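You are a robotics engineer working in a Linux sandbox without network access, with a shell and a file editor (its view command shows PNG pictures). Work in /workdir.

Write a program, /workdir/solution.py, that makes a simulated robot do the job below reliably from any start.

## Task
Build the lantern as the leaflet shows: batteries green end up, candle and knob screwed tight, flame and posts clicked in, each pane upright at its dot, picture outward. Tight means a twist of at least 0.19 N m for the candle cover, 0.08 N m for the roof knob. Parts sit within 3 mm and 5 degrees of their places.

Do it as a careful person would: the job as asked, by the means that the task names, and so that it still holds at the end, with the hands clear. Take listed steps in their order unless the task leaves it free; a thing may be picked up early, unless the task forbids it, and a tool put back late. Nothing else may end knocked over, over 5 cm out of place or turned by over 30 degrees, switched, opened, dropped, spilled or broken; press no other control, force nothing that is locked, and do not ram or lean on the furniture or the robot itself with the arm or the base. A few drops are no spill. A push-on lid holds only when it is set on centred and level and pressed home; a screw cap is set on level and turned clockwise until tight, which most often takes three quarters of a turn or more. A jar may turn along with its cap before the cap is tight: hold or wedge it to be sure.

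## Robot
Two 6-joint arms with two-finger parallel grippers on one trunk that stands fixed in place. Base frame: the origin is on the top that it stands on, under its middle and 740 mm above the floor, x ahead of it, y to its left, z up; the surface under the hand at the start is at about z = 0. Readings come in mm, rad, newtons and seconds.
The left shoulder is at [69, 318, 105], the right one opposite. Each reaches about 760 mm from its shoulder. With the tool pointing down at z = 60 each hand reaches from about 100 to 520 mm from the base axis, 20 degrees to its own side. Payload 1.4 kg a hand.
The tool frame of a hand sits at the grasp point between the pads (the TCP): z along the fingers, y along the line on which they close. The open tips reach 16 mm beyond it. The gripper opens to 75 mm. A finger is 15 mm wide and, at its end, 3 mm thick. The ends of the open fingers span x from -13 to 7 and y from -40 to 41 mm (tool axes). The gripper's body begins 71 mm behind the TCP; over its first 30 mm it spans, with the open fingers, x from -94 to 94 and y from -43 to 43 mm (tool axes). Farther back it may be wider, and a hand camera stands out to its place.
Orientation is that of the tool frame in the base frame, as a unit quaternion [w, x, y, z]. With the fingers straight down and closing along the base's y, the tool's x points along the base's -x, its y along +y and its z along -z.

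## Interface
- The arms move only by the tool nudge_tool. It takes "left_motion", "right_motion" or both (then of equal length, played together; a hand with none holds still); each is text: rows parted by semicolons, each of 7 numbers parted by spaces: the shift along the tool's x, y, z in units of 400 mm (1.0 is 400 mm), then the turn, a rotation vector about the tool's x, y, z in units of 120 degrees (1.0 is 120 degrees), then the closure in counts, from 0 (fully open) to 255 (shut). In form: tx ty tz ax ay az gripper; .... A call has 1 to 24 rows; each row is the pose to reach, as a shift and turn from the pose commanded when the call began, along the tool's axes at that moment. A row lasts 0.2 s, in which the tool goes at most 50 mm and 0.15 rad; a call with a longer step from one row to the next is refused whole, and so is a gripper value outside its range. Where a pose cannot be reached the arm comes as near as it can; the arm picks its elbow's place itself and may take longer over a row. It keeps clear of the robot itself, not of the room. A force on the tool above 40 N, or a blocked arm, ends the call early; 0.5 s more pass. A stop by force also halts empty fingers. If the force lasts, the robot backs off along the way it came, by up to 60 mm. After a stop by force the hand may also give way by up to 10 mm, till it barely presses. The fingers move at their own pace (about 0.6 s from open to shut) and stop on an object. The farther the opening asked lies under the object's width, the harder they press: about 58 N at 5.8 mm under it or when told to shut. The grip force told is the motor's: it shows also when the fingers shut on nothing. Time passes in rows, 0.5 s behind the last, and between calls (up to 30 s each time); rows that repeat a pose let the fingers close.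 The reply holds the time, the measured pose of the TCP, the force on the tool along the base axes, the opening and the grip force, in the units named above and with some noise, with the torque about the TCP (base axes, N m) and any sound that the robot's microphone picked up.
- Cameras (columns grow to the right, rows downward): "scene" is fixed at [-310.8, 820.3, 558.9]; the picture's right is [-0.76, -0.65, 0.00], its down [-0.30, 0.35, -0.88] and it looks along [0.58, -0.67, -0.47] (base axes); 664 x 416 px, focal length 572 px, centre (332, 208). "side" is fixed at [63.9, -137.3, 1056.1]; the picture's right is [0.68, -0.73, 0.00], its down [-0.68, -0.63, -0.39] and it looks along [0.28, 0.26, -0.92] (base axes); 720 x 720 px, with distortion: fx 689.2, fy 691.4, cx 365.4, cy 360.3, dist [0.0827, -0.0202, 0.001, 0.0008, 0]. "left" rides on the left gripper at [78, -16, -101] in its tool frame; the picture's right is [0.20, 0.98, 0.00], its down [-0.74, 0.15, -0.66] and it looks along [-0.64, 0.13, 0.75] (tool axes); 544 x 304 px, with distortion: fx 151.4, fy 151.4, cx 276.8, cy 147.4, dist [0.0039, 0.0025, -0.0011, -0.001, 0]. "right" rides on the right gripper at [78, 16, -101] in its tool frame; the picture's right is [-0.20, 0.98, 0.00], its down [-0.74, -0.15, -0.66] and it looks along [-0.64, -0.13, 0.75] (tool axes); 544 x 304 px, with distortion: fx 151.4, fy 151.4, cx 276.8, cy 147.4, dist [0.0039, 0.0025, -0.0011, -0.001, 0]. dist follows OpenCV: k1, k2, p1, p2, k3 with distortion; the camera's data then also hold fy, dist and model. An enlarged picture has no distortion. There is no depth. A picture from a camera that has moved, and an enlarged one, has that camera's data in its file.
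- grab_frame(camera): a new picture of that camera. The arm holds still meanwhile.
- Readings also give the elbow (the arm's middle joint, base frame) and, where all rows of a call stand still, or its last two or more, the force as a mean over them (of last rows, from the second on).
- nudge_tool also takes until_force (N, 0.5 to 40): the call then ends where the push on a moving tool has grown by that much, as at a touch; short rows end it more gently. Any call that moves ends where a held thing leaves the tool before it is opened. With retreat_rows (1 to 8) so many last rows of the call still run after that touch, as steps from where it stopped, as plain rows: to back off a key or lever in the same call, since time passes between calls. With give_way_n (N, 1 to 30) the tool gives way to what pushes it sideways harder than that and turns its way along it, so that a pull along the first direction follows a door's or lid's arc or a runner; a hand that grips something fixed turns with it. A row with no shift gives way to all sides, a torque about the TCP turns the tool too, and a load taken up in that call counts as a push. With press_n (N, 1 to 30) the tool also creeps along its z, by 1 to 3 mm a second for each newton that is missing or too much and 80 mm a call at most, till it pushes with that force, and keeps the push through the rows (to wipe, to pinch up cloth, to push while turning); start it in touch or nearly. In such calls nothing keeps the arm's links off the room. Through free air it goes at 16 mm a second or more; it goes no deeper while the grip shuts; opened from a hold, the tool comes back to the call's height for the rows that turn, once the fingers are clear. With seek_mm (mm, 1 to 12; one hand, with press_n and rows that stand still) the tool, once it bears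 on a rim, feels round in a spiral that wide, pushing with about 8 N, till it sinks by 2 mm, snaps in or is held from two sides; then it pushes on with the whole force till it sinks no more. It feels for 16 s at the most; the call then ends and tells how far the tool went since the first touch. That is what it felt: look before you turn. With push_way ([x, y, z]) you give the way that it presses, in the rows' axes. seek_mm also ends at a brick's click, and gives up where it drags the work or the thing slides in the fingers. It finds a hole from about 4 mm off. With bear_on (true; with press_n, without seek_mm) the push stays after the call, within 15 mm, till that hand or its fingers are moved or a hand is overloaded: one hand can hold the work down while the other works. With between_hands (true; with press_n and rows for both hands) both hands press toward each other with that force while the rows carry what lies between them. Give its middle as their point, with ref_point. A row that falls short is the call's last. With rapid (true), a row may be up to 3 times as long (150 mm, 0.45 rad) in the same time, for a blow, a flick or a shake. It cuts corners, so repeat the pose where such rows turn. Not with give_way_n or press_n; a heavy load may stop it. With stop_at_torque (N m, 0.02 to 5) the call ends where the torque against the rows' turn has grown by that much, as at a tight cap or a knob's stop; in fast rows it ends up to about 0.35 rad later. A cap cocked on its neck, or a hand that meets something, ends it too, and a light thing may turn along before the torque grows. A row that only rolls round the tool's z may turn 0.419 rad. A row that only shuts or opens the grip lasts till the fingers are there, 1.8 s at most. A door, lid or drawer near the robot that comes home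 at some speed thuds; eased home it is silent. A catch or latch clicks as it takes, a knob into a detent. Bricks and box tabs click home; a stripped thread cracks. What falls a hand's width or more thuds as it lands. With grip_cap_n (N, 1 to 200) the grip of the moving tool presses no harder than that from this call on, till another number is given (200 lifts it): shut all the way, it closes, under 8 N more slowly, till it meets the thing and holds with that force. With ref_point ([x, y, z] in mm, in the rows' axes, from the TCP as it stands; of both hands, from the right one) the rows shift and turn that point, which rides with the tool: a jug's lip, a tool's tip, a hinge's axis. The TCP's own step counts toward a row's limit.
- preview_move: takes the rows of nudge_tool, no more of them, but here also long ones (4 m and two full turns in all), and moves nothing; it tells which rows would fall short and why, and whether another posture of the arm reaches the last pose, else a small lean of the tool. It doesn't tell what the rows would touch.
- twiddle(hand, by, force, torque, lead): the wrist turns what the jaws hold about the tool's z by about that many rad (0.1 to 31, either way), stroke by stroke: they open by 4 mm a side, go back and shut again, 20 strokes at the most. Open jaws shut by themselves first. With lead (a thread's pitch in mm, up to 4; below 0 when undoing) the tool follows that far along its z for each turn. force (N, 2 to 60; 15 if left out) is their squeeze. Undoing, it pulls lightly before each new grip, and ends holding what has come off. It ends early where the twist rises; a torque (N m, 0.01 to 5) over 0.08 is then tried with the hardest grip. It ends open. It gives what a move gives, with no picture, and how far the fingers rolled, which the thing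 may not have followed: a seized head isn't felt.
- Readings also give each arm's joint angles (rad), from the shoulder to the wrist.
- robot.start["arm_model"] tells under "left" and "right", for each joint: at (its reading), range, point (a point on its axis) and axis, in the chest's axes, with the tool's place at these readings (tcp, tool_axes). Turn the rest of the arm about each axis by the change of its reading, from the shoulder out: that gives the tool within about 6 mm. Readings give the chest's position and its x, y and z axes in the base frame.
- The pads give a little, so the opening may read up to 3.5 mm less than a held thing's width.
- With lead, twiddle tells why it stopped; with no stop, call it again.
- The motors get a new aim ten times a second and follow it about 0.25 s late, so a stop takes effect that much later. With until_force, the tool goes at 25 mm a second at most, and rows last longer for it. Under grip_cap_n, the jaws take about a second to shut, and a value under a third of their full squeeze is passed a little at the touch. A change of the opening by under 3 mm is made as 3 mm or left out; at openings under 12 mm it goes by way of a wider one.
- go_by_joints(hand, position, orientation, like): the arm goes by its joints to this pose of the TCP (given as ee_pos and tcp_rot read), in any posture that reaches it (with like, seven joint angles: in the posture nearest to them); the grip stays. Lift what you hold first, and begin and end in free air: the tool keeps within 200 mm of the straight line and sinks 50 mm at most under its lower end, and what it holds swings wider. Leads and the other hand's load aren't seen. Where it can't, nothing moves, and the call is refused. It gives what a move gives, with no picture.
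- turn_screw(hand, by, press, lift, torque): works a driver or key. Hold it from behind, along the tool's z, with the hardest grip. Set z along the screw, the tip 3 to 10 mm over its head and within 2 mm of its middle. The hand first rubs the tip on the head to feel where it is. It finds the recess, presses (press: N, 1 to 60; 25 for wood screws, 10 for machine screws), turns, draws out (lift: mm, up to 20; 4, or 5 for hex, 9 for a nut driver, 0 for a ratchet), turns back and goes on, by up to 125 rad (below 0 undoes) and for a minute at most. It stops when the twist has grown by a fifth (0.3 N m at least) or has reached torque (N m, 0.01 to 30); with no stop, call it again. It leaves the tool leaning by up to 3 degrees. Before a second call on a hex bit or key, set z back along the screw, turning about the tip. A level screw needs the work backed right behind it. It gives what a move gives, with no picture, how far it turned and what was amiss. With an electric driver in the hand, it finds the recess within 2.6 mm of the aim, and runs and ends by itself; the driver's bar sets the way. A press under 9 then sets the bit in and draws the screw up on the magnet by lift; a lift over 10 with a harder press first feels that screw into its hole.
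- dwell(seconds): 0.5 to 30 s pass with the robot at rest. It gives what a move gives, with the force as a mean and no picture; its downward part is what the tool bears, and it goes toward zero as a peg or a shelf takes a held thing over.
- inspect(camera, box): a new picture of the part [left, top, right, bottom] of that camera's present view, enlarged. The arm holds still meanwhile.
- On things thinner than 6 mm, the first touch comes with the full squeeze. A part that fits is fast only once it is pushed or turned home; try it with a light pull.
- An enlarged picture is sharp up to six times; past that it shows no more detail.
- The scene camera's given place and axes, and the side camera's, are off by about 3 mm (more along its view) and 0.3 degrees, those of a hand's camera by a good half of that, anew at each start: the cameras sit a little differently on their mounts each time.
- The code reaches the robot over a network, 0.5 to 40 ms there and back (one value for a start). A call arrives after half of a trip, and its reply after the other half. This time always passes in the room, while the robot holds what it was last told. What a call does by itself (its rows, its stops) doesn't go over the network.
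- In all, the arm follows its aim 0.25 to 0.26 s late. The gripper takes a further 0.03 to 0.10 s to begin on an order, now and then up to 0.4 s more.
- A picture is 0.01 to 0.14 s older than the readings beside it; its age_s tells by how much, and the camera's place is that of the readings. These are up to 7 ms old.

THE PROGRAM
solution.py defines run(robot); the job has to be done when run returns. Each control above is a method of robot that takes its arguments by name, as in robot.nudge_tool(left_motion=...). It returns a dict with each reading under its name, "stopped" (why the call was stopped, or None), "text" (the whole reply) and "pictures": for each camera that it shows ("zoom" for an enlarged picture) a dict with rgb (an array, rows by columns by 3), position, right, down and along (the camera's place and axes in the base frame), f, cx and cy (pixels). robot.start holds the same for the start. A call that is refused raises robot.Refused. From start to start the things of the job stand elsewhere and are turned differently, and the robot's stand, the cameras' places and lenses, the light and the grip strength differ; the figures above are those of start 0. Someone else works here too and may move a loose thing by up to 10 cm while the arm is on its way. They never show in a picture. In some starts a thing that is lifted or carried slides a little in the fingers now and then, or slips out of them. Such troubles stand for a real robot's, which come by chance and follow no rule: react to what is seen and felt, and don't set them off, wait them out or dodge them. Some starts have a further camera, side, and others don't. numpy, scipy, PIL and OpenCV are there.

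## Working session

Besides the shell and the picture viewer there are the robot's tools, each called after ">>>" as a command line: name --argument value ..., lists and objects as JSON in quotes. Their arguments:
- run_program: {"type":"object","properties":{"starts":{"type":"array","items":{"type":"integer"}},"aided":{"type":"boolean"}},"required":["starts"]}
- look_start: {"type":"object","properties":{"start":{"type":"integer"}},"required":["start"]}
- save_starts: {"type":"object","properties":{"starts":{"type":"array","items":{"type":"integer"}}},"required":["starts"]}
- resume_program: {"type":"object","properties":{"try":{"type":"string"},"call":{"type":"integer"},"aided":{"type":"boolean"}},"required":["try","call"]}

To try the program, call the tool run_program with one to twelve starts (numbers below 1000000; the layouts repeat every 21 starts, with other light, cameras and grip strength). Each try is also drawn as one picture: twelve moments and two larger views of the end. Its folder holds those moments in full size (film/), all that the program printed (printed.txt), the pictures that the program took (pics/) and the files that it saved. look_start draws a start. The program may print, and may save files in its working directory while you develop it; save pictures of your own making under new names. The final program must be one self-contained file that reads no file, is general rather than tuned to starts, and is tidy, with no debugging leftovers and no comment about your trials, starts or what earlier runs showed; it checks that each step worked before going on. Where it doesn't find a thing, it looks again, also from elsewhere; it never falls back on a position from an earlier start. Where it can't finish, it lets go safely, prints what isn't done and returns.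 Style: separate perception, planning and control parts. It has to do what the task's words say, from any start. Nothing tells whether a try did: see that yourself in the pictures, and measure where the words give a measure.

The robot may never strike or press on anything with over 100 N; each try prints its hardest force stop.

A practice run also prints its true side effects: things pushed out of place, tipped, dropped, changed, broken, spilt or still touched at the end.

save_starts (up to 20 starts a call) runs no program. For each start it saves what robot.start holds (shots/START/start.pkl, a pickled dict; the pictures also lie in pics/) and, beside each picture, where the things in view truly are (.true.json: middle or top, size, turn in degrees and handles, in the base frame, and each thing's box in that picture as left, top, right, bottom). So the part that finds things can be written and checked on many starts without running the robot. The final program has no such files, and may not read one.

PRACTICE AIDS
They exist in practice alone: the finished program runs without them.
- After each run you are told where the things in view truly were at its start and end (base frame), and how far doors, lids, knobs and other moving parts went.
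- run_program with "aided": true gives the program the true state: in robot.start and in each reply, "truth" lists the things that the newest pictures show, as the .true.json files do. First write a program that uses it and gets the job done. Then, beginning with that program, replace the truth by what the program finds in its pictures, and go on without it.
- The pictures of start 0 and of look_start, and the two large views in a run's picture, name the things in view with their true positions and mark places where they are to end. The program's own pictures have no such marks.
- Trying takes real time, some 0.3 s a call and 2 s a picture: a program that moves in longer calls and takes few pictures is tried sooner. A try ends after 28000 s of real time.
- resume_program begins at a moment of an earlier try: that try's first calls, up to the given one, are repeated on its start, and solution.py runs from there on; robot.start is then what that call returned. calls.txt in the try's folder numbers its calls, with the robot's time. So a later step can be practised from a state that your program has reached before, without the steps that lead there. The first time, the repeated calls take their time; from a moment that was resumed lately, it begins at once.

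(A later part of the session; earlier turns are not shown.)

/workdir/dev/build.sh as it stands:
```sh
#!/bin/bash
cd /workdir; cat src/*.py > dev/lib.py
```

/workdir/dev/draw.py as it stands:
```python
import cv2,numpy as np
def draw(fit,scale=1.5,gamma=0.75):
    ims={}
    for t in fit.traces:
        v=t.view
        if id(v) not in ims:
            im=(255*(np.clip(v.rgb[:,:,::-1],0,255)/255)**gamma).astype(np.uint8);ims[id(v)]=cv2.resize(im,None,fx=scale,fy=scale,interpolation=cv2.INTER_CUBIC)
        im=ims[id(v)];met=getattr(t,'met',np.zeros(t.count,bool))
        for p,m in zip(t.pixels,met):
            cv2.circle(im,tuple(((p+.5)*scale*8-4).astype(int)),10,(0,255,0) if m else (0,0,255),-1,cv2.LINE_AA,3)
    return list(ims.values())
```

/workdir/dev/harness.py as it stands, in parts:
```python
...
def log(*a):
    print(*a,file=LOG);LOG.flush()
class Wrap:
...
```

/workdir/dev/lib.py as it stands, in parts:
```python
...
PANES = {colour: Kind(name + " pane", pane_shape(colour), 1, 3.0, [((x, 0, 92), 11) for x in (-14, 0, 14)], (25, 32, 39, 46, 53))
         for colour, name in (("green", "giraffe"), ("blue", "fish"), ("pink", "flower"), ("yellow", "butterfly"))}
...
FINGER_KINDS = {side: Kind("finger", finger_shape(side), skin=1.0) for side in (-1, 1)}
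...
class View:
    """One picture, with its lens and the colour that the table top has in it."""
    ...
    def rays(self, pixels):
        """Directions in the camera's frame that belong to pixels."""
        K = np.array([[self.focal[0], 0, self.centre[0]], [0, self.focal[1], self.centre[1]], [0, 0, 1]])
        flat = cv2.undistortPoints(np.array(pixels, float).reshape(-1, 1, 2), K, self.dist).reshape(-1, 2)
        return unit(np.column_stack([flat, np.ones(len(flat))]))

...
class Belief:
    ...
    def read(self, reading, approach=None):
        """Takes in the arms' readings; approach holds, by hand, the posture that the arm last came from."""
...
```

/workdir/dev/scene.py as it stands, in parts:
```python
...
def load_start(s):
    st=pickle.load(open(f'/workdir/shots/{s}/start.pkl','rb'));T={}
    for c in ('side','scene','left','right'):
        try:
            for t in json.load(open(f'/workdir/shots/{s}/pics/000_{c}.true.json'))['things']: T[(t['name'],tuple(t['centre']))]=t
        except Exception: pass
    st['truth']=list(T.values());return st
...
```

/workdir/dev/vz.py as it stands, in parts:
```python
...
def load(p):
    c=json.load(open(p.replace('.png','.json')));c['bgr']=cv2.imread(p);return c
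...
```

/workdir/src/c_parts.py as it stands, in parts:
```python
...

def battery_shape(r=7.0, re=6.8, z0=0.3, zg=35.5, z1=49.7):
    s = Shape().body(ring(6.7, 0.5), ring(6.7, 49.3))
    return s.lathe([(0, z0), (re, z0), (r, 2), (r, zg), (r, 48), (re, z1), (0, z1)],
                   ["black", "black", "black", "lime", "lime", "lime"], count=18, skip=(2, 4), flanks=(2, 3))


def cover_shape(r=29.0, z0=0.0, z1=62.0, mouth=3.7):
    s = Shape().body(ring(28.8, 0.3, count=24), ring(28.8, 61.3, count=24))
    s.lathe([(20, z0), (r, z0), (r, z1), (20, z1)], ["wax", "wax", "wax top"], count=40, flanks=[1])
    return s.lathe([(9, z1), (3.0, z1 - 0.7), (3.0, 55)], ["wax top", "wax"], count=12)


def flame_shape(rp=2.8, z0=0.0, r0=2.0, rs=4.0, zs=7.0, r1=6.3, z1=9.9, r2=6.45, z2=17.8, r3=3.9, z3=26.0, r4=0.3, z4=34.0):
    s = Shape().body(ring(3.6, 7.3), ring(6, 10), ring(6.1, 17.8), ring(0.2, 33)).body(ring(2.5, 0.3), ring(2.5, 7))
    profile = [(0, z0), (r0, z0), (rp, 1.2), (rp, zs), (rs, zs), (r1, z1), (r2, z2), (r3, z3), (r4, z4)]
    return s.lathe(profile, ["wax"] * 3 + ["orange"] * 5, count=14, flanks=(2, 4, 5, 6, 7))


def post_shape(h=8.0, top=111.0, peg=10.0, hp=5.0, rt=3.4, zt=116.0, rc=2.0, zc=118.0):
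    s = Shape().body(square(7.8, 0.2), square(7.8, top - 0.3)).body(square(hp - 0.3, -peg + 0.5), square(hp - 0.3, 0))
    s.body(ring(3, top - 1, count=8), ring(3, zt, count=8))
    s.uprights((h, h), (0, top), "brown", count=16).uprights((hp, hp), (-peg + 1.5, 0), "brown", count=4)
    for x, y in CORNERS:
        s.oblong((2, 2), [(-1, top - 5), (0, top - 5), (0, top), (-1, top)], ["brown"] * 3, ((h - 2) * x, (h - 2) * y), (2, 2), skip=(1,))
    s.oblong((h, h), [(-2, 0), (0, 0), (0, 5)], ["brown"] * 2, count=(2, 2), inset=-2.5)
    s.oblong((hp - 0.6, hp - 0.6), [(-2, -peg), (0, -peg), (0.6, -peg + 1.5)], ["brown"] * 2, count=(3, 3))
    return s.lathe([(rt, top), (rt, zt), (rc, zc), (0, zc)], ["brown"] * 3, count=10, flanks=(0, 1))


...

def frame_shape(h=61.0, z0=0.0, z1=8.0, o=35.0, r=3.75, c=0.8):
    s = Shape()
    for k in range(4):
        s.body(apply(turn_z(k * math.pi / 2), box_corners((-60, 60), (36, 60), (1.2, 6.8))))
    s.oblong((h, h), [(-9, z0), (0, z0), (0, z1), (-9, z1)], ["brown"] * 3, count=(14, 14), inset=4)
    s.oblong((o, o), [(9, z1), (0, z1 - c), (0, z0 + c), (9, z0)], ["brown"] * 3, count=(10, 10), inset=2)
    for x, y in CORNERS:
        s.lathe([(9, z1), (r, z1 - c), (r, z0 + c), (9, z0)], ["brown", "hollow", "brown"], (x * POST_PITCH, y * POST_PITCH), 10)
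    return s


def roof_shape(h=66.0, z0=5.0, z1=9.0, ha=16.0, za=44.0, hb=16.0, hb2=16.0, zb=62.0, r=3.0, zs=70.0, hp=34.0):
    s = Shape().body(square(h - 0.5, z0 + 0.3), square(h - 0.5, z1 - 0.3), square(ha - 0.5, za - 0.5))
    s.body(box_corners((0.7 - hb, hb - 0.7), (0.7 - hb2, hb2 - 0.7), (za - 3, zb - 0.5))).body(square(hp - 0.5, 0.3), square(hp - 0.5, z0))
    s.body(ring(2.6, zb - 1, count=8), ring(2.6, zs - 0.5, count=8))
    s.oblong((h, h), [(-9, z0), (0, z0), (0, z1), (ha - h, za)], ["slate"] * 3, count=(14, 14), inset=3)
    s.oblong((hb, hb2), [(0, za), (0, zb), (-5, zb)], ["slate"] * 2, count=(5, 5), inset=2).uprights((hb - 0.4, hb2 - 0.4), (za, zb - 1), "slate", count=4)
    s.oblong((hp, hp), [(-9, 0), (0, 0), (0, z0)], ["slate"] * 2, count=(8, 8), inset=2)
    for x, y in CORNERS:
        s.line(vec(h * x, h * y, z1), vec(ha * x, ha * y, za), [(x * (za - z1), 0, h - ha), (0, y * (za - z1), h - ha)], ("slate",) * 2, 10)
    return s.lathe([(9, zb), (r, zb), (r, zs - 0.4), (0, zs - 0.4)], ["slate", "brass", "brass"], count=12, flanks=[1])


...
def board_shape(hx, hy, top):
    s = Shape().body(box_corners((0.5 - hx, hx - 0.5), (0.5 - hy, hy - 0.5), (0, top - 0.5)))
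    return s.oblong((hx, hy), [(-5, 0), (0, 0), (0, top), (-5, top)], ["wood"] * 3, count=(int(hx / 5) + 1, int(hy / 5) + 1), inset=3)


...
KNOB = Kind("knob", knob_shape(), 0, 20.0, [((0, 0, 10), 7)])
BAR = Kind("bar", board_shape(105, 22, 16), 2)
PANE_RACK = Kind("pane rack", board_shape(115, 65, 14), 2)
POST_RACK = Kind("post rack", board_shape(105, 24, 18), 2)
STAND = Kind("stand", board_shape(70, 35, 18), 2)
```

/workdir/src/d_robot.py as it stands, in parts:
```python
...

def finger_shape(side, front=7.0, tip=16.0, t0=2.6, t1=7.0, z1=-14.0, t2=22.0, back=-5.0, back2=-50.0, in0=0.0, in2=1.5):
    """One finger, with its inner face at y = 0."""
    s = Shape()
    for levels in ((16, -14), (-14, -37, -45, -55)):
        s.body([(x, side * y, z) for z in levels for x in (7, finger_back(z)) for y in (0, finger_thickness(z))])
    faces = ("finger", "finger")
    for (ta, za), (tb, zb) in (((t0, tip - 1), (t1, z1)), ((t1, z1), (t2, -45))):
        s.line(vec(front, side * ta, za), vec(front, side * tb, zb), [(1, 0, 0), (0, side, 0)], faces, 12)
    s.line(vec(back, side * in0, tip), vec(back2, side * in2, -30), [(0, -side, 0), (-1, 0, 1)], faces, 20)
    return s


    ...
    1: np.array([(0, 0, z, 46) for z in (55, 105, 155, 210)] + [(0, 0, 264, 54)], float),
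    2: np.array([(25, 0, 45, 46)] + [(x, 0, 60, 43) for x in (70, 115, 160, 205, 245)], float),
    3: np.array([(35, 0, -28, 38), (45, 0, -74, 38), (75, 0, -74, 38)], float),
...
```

```bash
cd /workdir && cat src/j_control.py solution.py dev/harness.py dev/scene.py
```

```text
# ============================================================================
# Control: moving the arms
# ============================================================================

class Trouble(Exception):
    """A step did not go as it should."""


def quaternion_of(T):
    x, y, z, w = Rotation.from_matrix(T[:3, :3]).as_quat()
    return [w, x, y, z]


class Arms:
    """Sends motions, given in true poses and postures, and keeps the belief's readings up to date."""

    def __init__(self, robot, belief):
        self.robot, self.belief = robot, belief
        self.reply = robot.start
        self.aim = {hand: belief.q[hand].copy() for hand in HANDS}
        self.closure = {hand: 0 for hand in HANDS}
        self.adrift = {hand: True for hand in HANDS}

    def _take(self, reply, approach=None):
        self.reply = reply
        self.belief.read(reply, approach)
        return reply

    def play(self, hand, aims, closure=None, **options):
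        """Plays rows of read postures. Tells why it stopped early, or None."""
        closures = np.broadcast_to(self.closure[hand] if closure is None else closure, len(aims))
        for at in range(0, len(aims), 24):
            chunk = np.array(aims[at:at + 24])
            back = inverse(tool_pose(arm_foot(hand), self.aim[hand]))
            rows = ["%.6f %.6f %.6f %.6f %.6f %.6f %d" % (*twist_of(back @ T) / np.repeat([400, 120 * DEG], 3), c)
                    for T, c in zip(link_frames(arm_foot(hand), chunk)[-1], closures[at:at + 24])]
            reply = self.robot.nudge_tool(**{hand + "_motion": "; ".join(rows)}, **options)
            trail = np.vstack([self.belief.q[hand], chunk])
            apart = np.abs(trail - chunk[-1]) > 0.012
            last = len(trail) - 1 - np.argmax(apart[::-1], axis=0)
            came = np.where(apart.any(0), trail[last, np.arange(6)], self.belief.q[hand])
            self._take(reply, None if reply["stopped"] else {hand: came})
            self.closure[hand], self.aim[hand] = int(closures[at:at + 24][-1]), chunk[-1]
            if reply["stopped"] or "press_n" in options:
                self.aim[hand], self.adrift[hand] = self.belief.q[hand].copy(), True
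                return reply["stopped"]
        return None

    def anchor(self, hand):
        """Makes the commanded pose known again, in free air, after the robot has changed it by itself."""
        if self.adrift[hand]:
            q = np.clip(self.belief.q[hand], JOINT_LOW + 0.02, JOINT_HIGH - 0.02)
            T = tool_pose(arm_foot(hand), q)
            try:
                self._take(self.robot.go_by_joints(hand=hand, position=T[:3, 3].tolist(), orientation=quaternion_of(T)))
            except self.robot.Refused:
                pass
            self.aim[hand], self.adrift[hand] = q, False

    def paced(self, hand, path, pace=1.0):
        """Rows along straight joins of read postures, easing in and out and slowing at corners."""
        rows = []
        for a, b in zip(path, path[1:]):
            tools = link_frames(arm_foot(hand), np.linspace(a, b, 9))[-1]
            need = max(max(d / 44, turn / 0.135) for d, turn in (gap_between(A, B) for A, B in zip(tools, tools[1:]))) * 8
            need = max(need, np.abs(b - a).max() / 0.17) / pace
            speeds = np.ones(1) if need < 0.5 else np.concatenate([[0.55], np.ones(max(math.ceil(need - 0.95), 0)), [0.4]])
            rows += [a + share * (b - a) for share in np.cumsum(speeds) / speeds.sum()]
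        return rows

    def follow(self, hand, path, closure=None, pace=1.0):
        """Goes from where the arm is through these true postures."""
        aims = [self.aim[hand]] + [self.belief.reading_for(hand, q) for q in path]
        stopped = self.play(hand, self.paced(hand, aims, pace), closure)
        if stopped:
            raise Trouble(f"the {hand} arm was stopped on its way: {stopped}")

    def go(self, hand, goal, opening=None, margin=26.0, room=None):
        """Goes round all obstacles to a true posture."""
        belief = self.belief
        if opening is None and travel(belief.posture(hand), goal) < 1:
            return
        widest = max(belief.opening[hand], opening or 0)
        for share in (1.0, 0.6, 0.3):
            path = route(room or Room(belief, hand, widest), belief.posture(hand), goal, margin * share)
            if path is not None:
                self.anchor(hand)
                return self.follow(hand, path[1:], None if opening is None else closure_for(opening), 0.5 + share / 2)
        raise Trouble(f"no free way for the {hand} arm")

    def aims_for(self, hand, tools):
        Q = postures(self.belief.foot(hand), np.array(tools))
        if np.isnan(Q).any():
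            raise Trouble(f"out of the {hand} arm's reach")
        return np.array([self.belief.reading_for(hand, q) for q in Q])

    def line(self, hand, goal, step=14.0, keep=False, closure=None, **options):
        """Moves the tool straight to a true pose; with keep, the command leads the arm as it does now."""
        here = self.belief.frame(hand)
        distance, angle = gap_between(here, goal)
        count = max(1, math.ceil(max(distance / step, angle / 0.1)))
        shares = np.arange(1, count + 1) / count
        aims = self.aims_for(hand, [blend(here, goal, share) for share in shares])
        lead = self.aim[hand] - self.belief.q[hand]
        return self.play(hand, aims + lead * (1 if keep else 1 - shares[:, None]), closure, **options)

    def set_opening(self, hand, opening, **options):
        self.play(hand, [self.aim[hand]], closure_for(opening), **options)

    def wait(self, seconds):
        return self._take(self.robot.dwell(seconds=seconds))


def closure_for(opening):
    return int(round(255 * (1 - np.clip(opening / FULL_OPENING, 0, 1))))
import sys;sys.path.insert(0,'/workdir/dev')
from lib import *
import lib,harness,scene
from harness import log
def run(robot):
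    robot=harness.Wrap(robot);harness.SAVE['views']=True
    b=Belief(robot.start);eyes=Eyes(robot,b);arms=Arms(robot,b)
    lib.FIXTURES.append(Solid(np.vstack([box_corners((535,900),(-900,900),(0,)),box_corners((620,900),(-900,900),(330,))])))
    for h in HANDS:
        arms.anchor(h);q=b.posture(h);arms.follow(h,[q-vec(0,.5,0,0,0,0),REST])
    T={}
    for c in('scene','side'):
        v=eyes.whole(c);T.update({(t['name'],tuple(t['centre'])):t for t in robot.truth})
    th=scene.fill(b,T.values())
    def grey(name):
        lens=eyes.lenses[name];v=eyes.whole(name);g=np.array([[x,y,0.] for x in range(60,540,10) for y in range(-400,400,10)]);px=v.project(apply(inverse(eyes.eye(name)),g))[eyes.sees(name,g)]
        lens.grey=np.log(np.median(sample(v.rgb,px),0)+8);log(name,np.exp(lens.grey)-8,len(px))
    grey('scene');grey('side');done=set()
    base=th[BASE][0];big=[base]+th[ROOF]+th[FRAME]+th[COVER]
    for c in('scene','side'):
        for t in big: eyes.look([c],[t],apply(b.frame(t),t.kind.corners))
    def visit(h,t,things,az,el,d):
        P=apply(b.frame(t),t.kind.middle);want=d*vec(math.cos(az)*math.cos(el),math.sin(az)*math.cos(el),math.sin(el))
        q=viewpoint(eyes,h,[P],lambda o:(np.linalg.norm(o-want,axis=1)/60)**2,Room(b,h),ignore=[t],margin=45)
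        arms.go(h,q,margin=45)
        if h not in done: grey(h);done.add(h)
        for u in things: log(u.kind.name,eyes.look([h],[u],apply(b.frame(u),u.kind.corners),margin=12+3*b.doubt(u,b.cameras[h],P)[:3].max()),b.doubt(h,None,b.frame(h)[:3,3])[:3])
    for h in HANDS:
        s=SIDE[h]
        for az,el,d in((2.2*s,1.0,330),(1.2*s,1.1,300),(3*s,1.2,260),(2*s,.7,300)):
            visit(h,base,[base],az,el,d)
            F=b.frame(h);eyes.study(eyes.close_up(h,apply(F,box_corners((-20,7),(-55,55),(-30,16))),5),b.fingers[h].values())
        for k in((POST,PANES['green'],ROOF,POST_RACK,PANE_RACK) if h=='left' else (FRAME,COVER,BATTERY,FLAME,ROOF)):
            for az,el,d in((2.2*s,.9,230),(3.1,.5,230),(1.3*s,.7,200)):
                t=th[k][0];visit(h,t,[t],az,el,d)
        log(h,'joint',b.x[b.joint_slots[h]].reshape(6,6)*1e3,'foot',b.x[b.feet[h].slot],'cam',b.x[b.cameras[h].slot])
        arms.go(h,REST)
    print('done',harness.Wrap.sim)
"""dev: logging wrappers, checkpoints"""
import os,pickle,time,sys,copy
import numpy as np,cv2
import lib
from draw import draw
np.set_printoptions(precision=2,suppress=True,linewidth=220)
LOG=open('log.txt','a');T0=time.time()
def log(*a):
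    print(*a,file=LOG);LOG.flush()
class Wrap:
    calls=0;sim=0
    def __init__(s,r,n=0): s.r=r;s.start=r.start;s.Refused=r.Refused;Wrap.calls=n;s.truth=None
    def __getattr__(s,name):
        f=getattr(s.r,name)
        def g(**k):
            Wrap.calls+=1
            out=f(**k)
            if out.get('truth'): s.truth=out['truth']
            if 'time_s' in out: Wrap.sim=out['time_s']
            if name not in('inspect','grab_frame'):
                h=k.get('hand') or ('left' if 'left_motion' in k else 'right');rows=k.get(h+'_motion','').count(';')+1
                txt=' | '.join(l for l in out['text'].split('\n') if l.strip() and not l.startswith(('left_','right_','time_s','chest','left joints','right joints')))
                log(f"  c{Wrap.calls} t{Wrap.sim:.1f} {name} {h} rows{rows}",{a:b for a,b in k.items() if a not in('left_motion','right_motion','hand','position','orientation')} or '','pos',out[h+'_ee_pos'],'F',out[h+'_force'],'M',out[h+'_ft_torque'],'w',out[h+'_width'],out[h+'_grip_force'],'STOP '+out['stopped'] if out['stopped'] else '',txt[:400])
            return out
        return g
KEEP=[];SAVE={'views':False,'pics':True}
_fit=lib.Eyes.fit;_study=lib.Eyes.study;N=[0];FITS=[]
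def fit(self,view,things):
    f,K=_fit(self,view,things);FITS.append((f,list(things)));return f,K
def study(self,view,things,*a,**k):
    FITS.clear();out=_study(self,view,things,*a,**k)
    if FITS:
        N[0]+=1;f,th=FITS[-1];name=f'{Wrap.calls:04d}_{N[0]:03d}'
        log(f'  v{name} {view.camera} f{view.focal[0]:.0f}',' '.join(f'{t.kind.name}:{s:.2f}' for t,s in out.items()),'n',FITS[0][0].counts,'chi %.1f'%(f.x@f.x))
        if SAVE['pics']:
            os.makedirs('dbg',exist_ok=True);ims=[draw(g,1.3)[0] for g in([FITS[0][0]])];cv2.imwrite(f'dbg/{name}.jpg',ims[0])
        if SAVE['views']:
            os.makedirs('views',exist_ok=True);f,th=FITS[0];v=copy.copy(view);v.rgb=v.rgb.astype(np.uint8)
            pickle.dump((v,[(t.kind.name,T,s,c,sc) for t,T,s,c,sc in zip(th,f.places(f.x),f.support,f.counts,f.screens(f.x))]),open(f'views/{name}.pkl','wb'))
    return out
lib.Eyes.fit=fit;lib.Eyes.study=study
"""dev: fill a belief from truth."""
import json,pickle
from lib import *
def load_start(s):
    st=pickle.load(open(f'/workdir/shots/{s}/start.pkl','rb'));T={}
    for c in ('side','scene','left','right'):
        try:
            for t in json.load(open(f'/workdir/shots/{s}/pics/000_{c}.true.json'))['things']: T[(t['name'],tuple(t['centre']))]=t
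        except Exception: pass
    st['truth']=list(T.values());return st
KINDS={'lantern base':BASE,'battery':BATTERY,'candle cover':COVER,'flame tip':FLAME,'lantern post':POST,'top frame':FRAME,'lantern roof':ROOF,**{k.name:k for k in PANES.values()}}
def truth_pose(t):
    k=KINDS[t['name']];x,y,z=t['centre'];a=t['yaw']*DEG;z0=t['foot_top_z'][0]
    if k is FLAME and t['tilt']>45: return k,shift(x,y,6.4)@turn_z(a)@turn_y(-89*DEG)@shift(0,0,-17)
    if k is POST: z0=z0-POST.low[2]
    return k,standing(x,y,z0,a)
def fill(b,truth):
    out={}
    for t in truth:
        if t['name'] not in KINDS: continue
        k,T=truth_pose(t);loose=k is POST or k in PANES.values()
        out.setdefault(k,[]).append(b.add(k,T,spreads(1.5 if loose else .5,.7 if loose else .1,.04 if loose else .002,.015)))
    if POST in out:
        ps=[b.frame(p) for p in out[POST]];c=np.mean([p[:3,3] for p in ps],0);d=ps[-1][:3,3]-ps[0][:3,3]
        out[POST_RACK]=[b.add(POST_RACK,standing(c[0],c[1],0,math.atan2(d[1],d[0])),spreads(2,.1,.002,.02))]
    ps=[b.frame(out[k][0]) for k in PANES.values() if k in out]
    if len(ps)==4:
        c=np.mean([p[:3,3] for p in ps],0);out[PANE_RACK]=[b.add(PANE_RACK,standing(c[0],c[1],0,yaw_of(ps[0])),spreads(2,.1,.002,.02))]
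    return out
class Fake:
    def __init__(s,st): s.start=st
```

View /workdir/start0/pics/000_side.png

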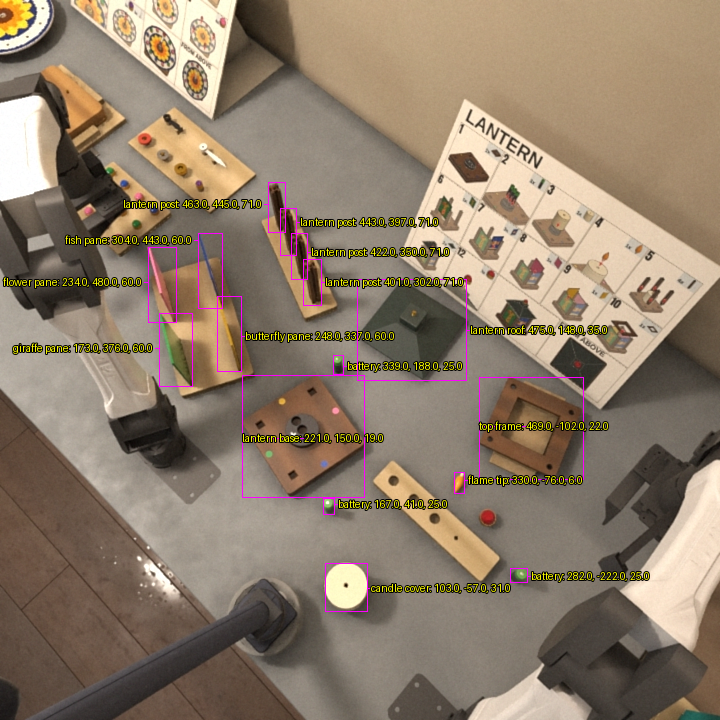

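```bash
cd /workdir && ls runs view pics | head -120; cat dev/shapes.py dev/draw.py dev/vz.py dev/sheet.py; nproc
```

```text
pics:

runs:
003_start1
004_start1
005_start1
006_start19
007_start36
008_start27
009_start5
010_start2
010_start5

view:
a.png
b.png
left.png
right.png
scene0.png
scene18.png
scene9.png
side0.png
side18.png
side9.png
import sys,glob,pickle,inspect
from lib import *
import lib
from refine import refine
from draw import draw
from sheet import sheet
def views(name,pat='/workdir/runs/*/views/*.pkl',least=.3,limit=60):
    out=[]
    for p in sorted(glob.glob(pat)):
        v,L=pickle.load(open(p,'rb'))
        for k,(n,T,s,c,sc) in enumerate(L):
            if name in n and s>=least and c>=8 and np.isfinite(T).all():
                v.rgb=v.rgb.astype(np.float32);out.append((v,T,sc,k,p))
    return out[::max(1,len(out)//limit)]
def tune(name,make,fixed=(),pat='/workdir/runs/*/views/*.pkl',sg=(1,1,1,.01,.01,.01),show=6,iters=5,start={},psig=2,pick=None,least=.3):
    par={k:p.default for k,p in inspect.signature(make).parameters.items() if p.default is not inspect._empty};par.update(start)
    V=[x for x in views(name,pat,least) if pick is None or pick(x)];sg=np.array(sg)
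    groups=[(lambda S,v=v,T=T,sc=sc:Fit([(v,S)],lambda x:[T@nudge_of(x*sg)],lambda x:[sc],6)) for v,T,sc,k,p in V]
    print(name,len(V));par,fits=refine(make,par,groups,iters,free=[n for n in par if n not in fixed],psig=psig)
    idx=np.argsort([-f.traces[0].scale.mean() if f.traces[0].count else 0 for f in fits])
    return par,[cv2.resize(draw(fits[i],1.2)[0],None,fx=min(1,544/fits[i].traces[0].view.width),fy=min(1,544/fits[i].traces[0].view.width)) for i in idx if fits[i].traces[0].view.camera!='side'][:show]
import cv2,numpy as np
def draw(fit,scale=1.5,gamma=0.75):
    ims={}
    for t in fit.traces:
        v=t.view
        if id(v) not in ims:
            im=(255*(np.clip(v.rgb[:,:,::-1],0,255)/255)**gamma).astype(np.uint8);ims[id(v)]=cv2.resize(im,None,fx=scale,fy=scale,interpolation=cv2.INTER_CUBIC)
        im=ims[id(v)];met=getattr(t,'met',np.zeros(t.count,bool))
        for p,m in zip(t.pixels,met):
            cv2.circle(im,tuple(((p+.5)*scale*8-4).astype(int)),10,(0,255,0) if m else (0,0,255),-1,cv2.LINE_AA,3)
    return list(ims.values())
import json,cv2,numpy as np
def load(p):
    c=json.load(open(p.replace('.png','.json')));c['bgr']=cv2.imread(p);return c
def proj(c,P):
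    R=np.array([c['right'],c['down'],c['along']]);X=(np.asarray(P,float)-c['position'])@R.T
    x,y=X[...,0]/X[...,2],X[...,1]/X[...,2]
    if 'dist' in c:
        k1,k2,p1,p2,k3=c['dist'];r=x*x+y*y;g=1+k1*r+k2*r*r+k3*r**3
        x,y=x*g+2*p1*x*y+p2*(r+2*x*x),y*g+p1*(r+2*y*y)+2*p2*x*y
    return np.stack([c['f']*x+c['cx']-.5,c.get('fy',c['f'])*y+c['cy']-.5],-1)
def rect(c,o,ex,ey,half,s,grid=10):
    u=np.arange(-half*s,half*s+1)/s;U,V=np.meshgrid(u,-u)
    P=np.array(o)+U[...,None]*ex+V[...,None]*ey;m=proj(c,P).astype(np.float32)
    im=cv2.remap(c['bgr'],m[...,0],m[...,1],cv2.INTER_CUBIC)
    im=(255*(im/255.)**0.7).astype(np.uint8)
    if grid:
        ov=im.copy()
        for g in range(-(half//grid)*grid,half+1,grid):
            k=int((g+half)*s);cv2.line(ov,(k,0),(k,im.shape[0]),(255,255,0),1);cv2.line(ov,(0,k),(im.shape[0],k),(255,255,0),1)
        im=cv2.addWeighted(im,.75,ov,.25,0)
    return im
import sys,cv2,numpy as np
def sheet(imgs,cols,out,labels=None,scale=1.0):
    ims=[]
    for i,im in enumerate(imgs):
        if isinstance(im,str): im=cv2.imread(im)
        if im is None: continue
        if scale!=1: im=cv2.resize(im,None,fx=scale,fy=scale,interpolation=cv2.INTER_CUBIC if scale>1 else cv2.INTER_AREA)
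        im=im.copy()
        if labels: cv2.putText(im,str(labels[i]),(5,20),0,0.6,(0,255,255),2)
        ims.append(im)
    h=max(i.shape[0] for i in ims); w=max(i.shape[1] for i in ims)
    rows=(len(ims)+cols-1)//cols
    S=np.zeros((rows*h,cols*w,3),np.uint8)
    for k,im in enumerate(ims):
        S[k//cols*h:k//cols*h+im.shape[0],k%cols*w:k%cols*w+im.shape[1]]=im
    cv2.imwrite(out,S)
if __name__=='__main__':
    sheet(sys.argv[4:],int(sys.argv[2]),sys.argv[1],[s[-22:] for s in sys.argv[4:]],float(sys.argv[3]))
2
```

```bash
cd /workdir && python3 - <<'E'
import re
p='src/c_parts.py';s=open(p).read()
s=s.replace("def battery_shape(r=7.0, re=6.8, z0=0.3, zg=35.5, z1=49.7)","def battery_shape(r=7.0, re=6.9, z0=0.3, zg=36.2, z1=49.5)")
s=s.replace("z1=62.0, mouth=3.7)","z1=62.0)")
s=s.replace("def flame_shape(rp=2.8, z0=0.0, r0=2.0, rs=4.0, zs=7.0, r1=6.3, z1=9.9, r2=6.45, z2=17.8, r3=3.9, z3=26.0, r4=0.3, z4=34.0)","def flame_shape(rp=2.7, z0=0.0, r0=1.9, rs=3.8, zs=6.8, r1=6.2, z1=9.6, r2=6.35, z2=17.5, r3=3.8, z3=25.9, r4=0.3, z4=34.0)")
s=s.replace("top=111.0, peg=10.0, hp=5.0, rt=3.4, zt=116.0, rc=2.0, zc=118.0","top=110.0, peg=12.0, hp=5.0, rt=3.4, zt=115.0, rc=2.0, zc=117.0")
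s=s.replace("def frame_shape(h=61.0, z0=0.0, z1=8.0, o=35.0, r=3.75, c=0.8)","def frame_shape(h=60.8, z0=0.0, z1=8.0, o=35.1, r=4.0, c=0.8)")
s=s.replace("h=66.0, z0=5.0, z1=9.0, ha=16.0, za=44.0, hb=16.0, hb2=16.0, zb=62.0, r=3.0, zs=70.0, hp=34.0","h=66.0, z0=5.4, z1=9.2, ha=19.5, za=42.0, hb=15.6, hb2=15.6, zb=61.0, r=2.7, zs=70.0, hp=34.0")
s=s.replace("board_shape(105, 22, 16)","board_shape(105, 22.5, 17)").replace("board_shape(115, 65, 14)","board_shape(116, 60, 14)").replace("board_shape(105, 24, 18)","board_shape(105, 30, 19)").replace("board_shape(70, 35, 18)","board_shape(35, 70, 18)")
open(p,'w').write(s)
p='src/d_robot.py';s=open(p).read()
s=s.replace("front=7.0, tip=16.0, t0=2.6, t1=7.0, z1=-14.0, t2=22.0, back=-5.0, back2=-50.0","front=7.0, tip=16.0, t0=2.25, t1=7.3, z1=-13.1, t2=21.0, back=-4.6, back2=-50.3")
s=s.replace("2: np.array([(25, 0, 45, 46)]","2: np.array([(-25, 0, 30, 44), (25, 0, 45, 46)]")
open(p,'w').write(s)
E
dev/build.sh; cd dev; python3 - <<'E'
import json
for s in (0,1,2,17):
    T={}
    for c in ('side','scene'):
        d=json.load(open(f'/workdir/shots/{s}/pics/000_{c}.true.json'))
        for t in d['things']: T[(t['name'],tuple(t['centre']))]=t
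    print(s,[k for k in d if k!='things'])
    for t in T.values():
        if s==0 or 'knob' in t['name']: print({k:v for k,v in t.items() if k!='box'})
E
```

```text
0 ['time_s']
{'name': 'lantern base', 'centre': [221.0, 150.0, 19.0], 'size': [140.0, 140.0, 38.0], 'yaw': -102.0, 'tilt': 0, 'foot_top_z': [0.0, 38.0]}
{'name': 'battery', 'centre': [282.0, -222.0, 25.0], 'size': [14.0, 14.0, 50.0], 'yaw': -90.0, 'tilt': 0, 'foot_top_z': [0.0, 51.0]}
{'name': 'battery', 'centre': [339.0, 188.0, 25.0], 'size': [14.0, 14.0, 50.0], 'yaw': -105.0, 'tilt': 0, 'foot_top_z': [0.0, 51.0]}
{'name': 'battery', 'centre': [167.0, 41.0, 25.0], 'size': [14.0, 14.0, 50.0], 'yaw': -52.0, 'tilt': 0, 'foot_top_z': [0.0, 51.0]}
{'name': 'giraffe pane', 'centre': [173.0, 376.0, 60.0], 'size': [86.0, 3.0, 109.0], 'yaw': -118.0, 'tilt': 2, 'foot_top_z': [5.0, 114.0]}
{'name': 'fish pane', 'centre': [304.0, 443.0, 60.0], 'size': [86.0, 3.0, 109.0], 'yaw': -118.0, 'tilt': 2, 'foot_top_z': [5.0, 114.0]}
{'name': 'flower pane', 'centre': [234.0, 480.0, 60.0], 'size': [86.0, 3.0, 109.0], 'yaw': -118.0, 'tilt': 3, 'foot_top_z': [5.0, 114.0]}
{'name': 'butterfly pane', 'centre': [248.0, 337.0, 60.0], 'size': [86.0, 3.0, 109.0], 'yaw': -118.0, 'tilt': 2, 'foot_top_z': [5.0, 114.0]}
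{'name': 'top frame', 'centre': [469.0, -102.0, 22.0], 'size': [122.0, 122.0, 8.0], 'yaw': -74.0, 'tilt': 0, 'foot_top_z': [18.0, 26.0]}
{'name': 'lantern roof', 'centre': [475.0, 148.0, 35.0], 'size': [132.0, 132.0, 70.0], 'yaw': -83.0, 'tilt': 0, 'foot_top_z': [0.0, 70.0]}
{'name': 'candle cover', 'centre': [103.0, -57.0, 31.0], 'size': [58.0, 58.0, 62.0], 'yaw': -174.0, 'tilt': 0, 'foot_top_z': [0.0, 62.0]}
{'name': 'flame tip', 'centre': [330.0, -76.0, 6.0], 'size': [13.0, 13.0, 34.0], 'yaw': 18.0, 'tilt': 89, 'foot_top_z': [0.0, 13.0]}
{'name': 'lantern post', 'centre': [463.0, 445.0, 71.0], 'size': [16.0, 16.0, 128.0], 'yaw': -114.0, 'tilt': 0, 'foot_top_z': [7.0, 136.0]}
{'name': 'lantern post', 'centre': [443.0, 397.0, 71.0], 'size': [16.0, 16.0, 128.0], 'yaw': -114.0, 'tilt': 0, 'foot_top_z': [7.0, 136.0]}
{'name': 'lantern post', 'centre': [422.0, 350.0, 71.0], 'size': [16.0, 16.0, 128.0], 'yaw': -114.0, 'tilt': 0, 'foot_top_z': [7.0, 136.0]}
{'name': 'lantern post', 'centre': [401.0, 302.0, 71.0], 'size': [16.0, 16.0, 128.0], 'yaw': -114.0, 'tilt': 0, 'foot_top_z': [7.0, 136.0]}
1 ['time_s']
2 ['time_s']
17 ['time_s']
```

```bash
cd /workdir && grep -n "post\|knob" runs/010_start5/log.txt | head -30; ls runs/010_start5 runs/010_start5/pics | head -30; for r in runs/00*; do echo $r $(ls $r/pics | wc -l); done
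```

```text
33:  v0031_016 left f287 post:0.93 n [61] chi 0.4
34:post {<lib.Thing object at 0x7f24875f0250>: 0.9344262295081968} [2.31 1.92 2.14]
36:  v0033_017 left f432 post:0.97 n [61] chi 1.0
37:post {<lib.Thing object at 0x7f24875f0250>: 0.9672131147540983} [1.87 2.03 1.11]
39:  v0035_018 left f503 post:0.97 n [60] chi 0.6
40:post {<lib.Thing object at 0x7f24875f0250>: 0.9666666666666667} [2.18 2.34 1.63]
61:  v0050_024 left f909 post rack:0.70 n [10] chi 0.7
62:post rack {<lib.Thing object at 0x7f2489b4a270>: 0.7} [1.17 1.39 1.51]
64:  v0052_025 left f401 post rack:0.54 n [41] chi 3.2
65:post rack {<lib.Thing object at 0x7f2489b4a270>: 0.5365853658536586} [1.04 1.27 0.59]
67:  v0054_026 left f793 post rack:0.67 n [12] chi 0.7
68:post rack {<lib.Thing object at 0x7f2489b4a270>: 0.6666666666666666} [1.74 1.61 2.11]
runs/010_start5:
calls.txt
dbg
film
film.png
log.txt
pics
printed.txt
solution.py
views

runs/010_start5/pics:
000_left.json
000_left.png
000_right.json
000_right.png
000_scene.json
000_scene.png
000_side.json
000_side.png
006_scene.json
006_scene.png
007_side.json
007_side.png
008_scene.json
008_scene.png
009_side.json
009_side.png
010_zoom.json
010_zoom.png
runs/003_start1 10
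runs/004_start1 32
runs/005_start1 20
runs/006_start19 324
runs/007_start36 72
runs/008_start27 64
runs/009_start5 124
```

```bash
cd /workdir && python3 dev/sheet.py view/a.png 3 1.0 runs/010_start5/pics/0{31,33,35,37,39,41}_zoom.png runs/010_start5/pics/02{0,3,6}_zoom.png; ls runs/004_start1/pics runs/005_start1/pics | tr '\n' ' '
```

```text
runs/004_start1/pics: 000_left.json 000_left.png 000_right.json 000_right.png 000_scene.json 000_scene.png 000_side.json 000_side.png 001_zoom.json 001_zoom.png 002_zoom.json 002_zoom.png 003_zoom.json 003_zoom.png 004_zoom.json 004_zoom.png 005_zoom.json 005_zoom.png 006_zoom.json 006_zoom.png 007_zoom.json 007_zoom.png 008_zoom.json 008_zoom.png 009_zoom.json 009_zoom.png 010_zoom.json 010_zoom.png 011_zoom.json 011_zoom.png 012_zoom.json 012_zoom.png  runs/005_start1/pics: 000_left.json 000_left.png 000_right.json 000_right.png 000_scene.json 000_scene.png 000_side.json 000_side.png 025_right.json 025_right.png 026_scene.json 026_scene.png 027_zoom.json 027_zoom.png 028_zoom.json 028_zoom.png 029_zoom.json 029_zoom.png 030_zoom.json 030_zoom.png [ WARN:0@0.016] global loadsave.cpp:275 findDecoder imread_('runs/010_start5/pics/033_zoom.png'): can't open/read file: check file path/integrity
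[ WARN:0@0.028] global loadsave.cpp:275 findDecoder imread_('runs/010_start5/pics/039_zoom.png'): can't open/read file: check file path/integrity
[ WARN:0@0.028] global loadsave.cpp:275 findDecoder imread_('runs/010_start5/pics/041_zoom.png'): can't open/read file: check file path/integrity
```

View /workdir/view/a.png

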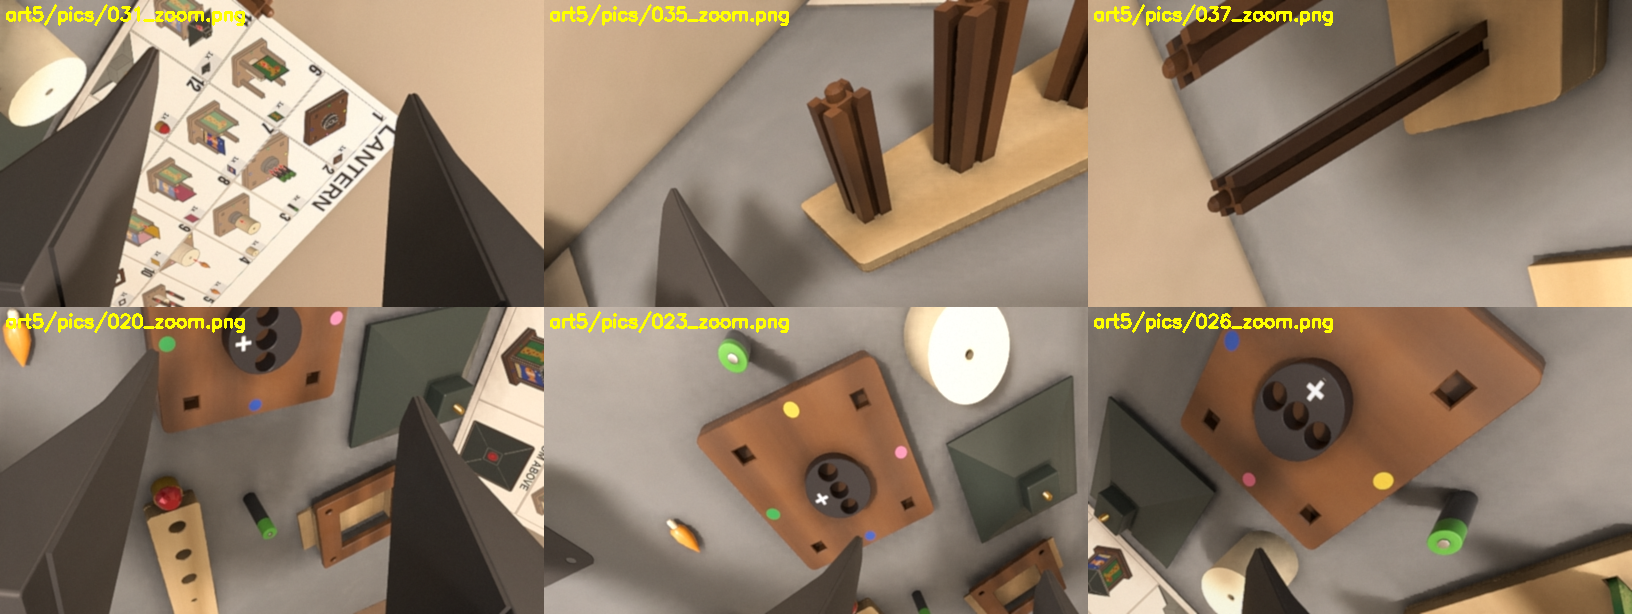

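```bash
cd /workdir && cat >> dev/harness.py <<'E'

# ---- checkpoints
import io
def _kinds():
    K={k.name:k for k in vars(lib).values() if isinstance(k,lib.Kind)};K.update({k.name:k for k in lib.PANES.values()})
    K.update({f'finger{s}':k for s,k in lib.FINGER_KINDS.items()});return K
class _P(pickle.Pickler):
    def persistent_id(s,o):
        if isinstance(o,lib.Kind): return next(n for n,k in s.K.items() if k is o)
        if isinstance(o,Wrap): return '#robot'
class _U(pickle.Unpickler):
    def persistent_load(s,n): return s.robot if n=='#robot' else s.K[n]
def checkpoint(state,label):
    os.makedirs('cp',exist_ok=True)
    with open(f'cp/{Wrap.calls}.pkl','wb') as f:
        p=_P(f);p.K=_kinds();p.dump(state)
    log(f'=== CP {Wrap.calls} t{Wrap.sim:.0f} real{time.time()-T0:.0f} cpu{time.process_time():.0f} {label}')
def load(path,robot=None):
    u=_U(open(path,'rb'));u.K=_kinds();u.robot=robot;return u.load()
def resumed(robot):
    """state from dev/resume.txt ('run call') if this is a resumed try"""
    if robot.start.get('time_s',1)==0: return None
    run,call=open('/workdir/dev/resume.txt').read().split()[:2];Wrap.calls=int(call)
    log('RESUMED',run,call);return load(f'/workdir/runs/{run}/cp/{call}.pkl',robot)
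E
python3 - <<'E'
import sys;sys.path.insert(0,'/workdir/dev')
from scene import *
st=load_start(0);v=View('side',st['pictures']['side'])
def at(px,z):
    r=v.told[:3,:3]@v.rays([px])[0];o=v.told[:3,3];return (o+r*(z-o[2])/r[2]).round(0)
print(at((488,517),15),at((385,472),17),at((489,570),17),at((346,585),62))
E
```

```text
[ 323. -146.   15.] [268.  11.  17.] [ 265. -193.   17.] [108. -61.  62.]
```

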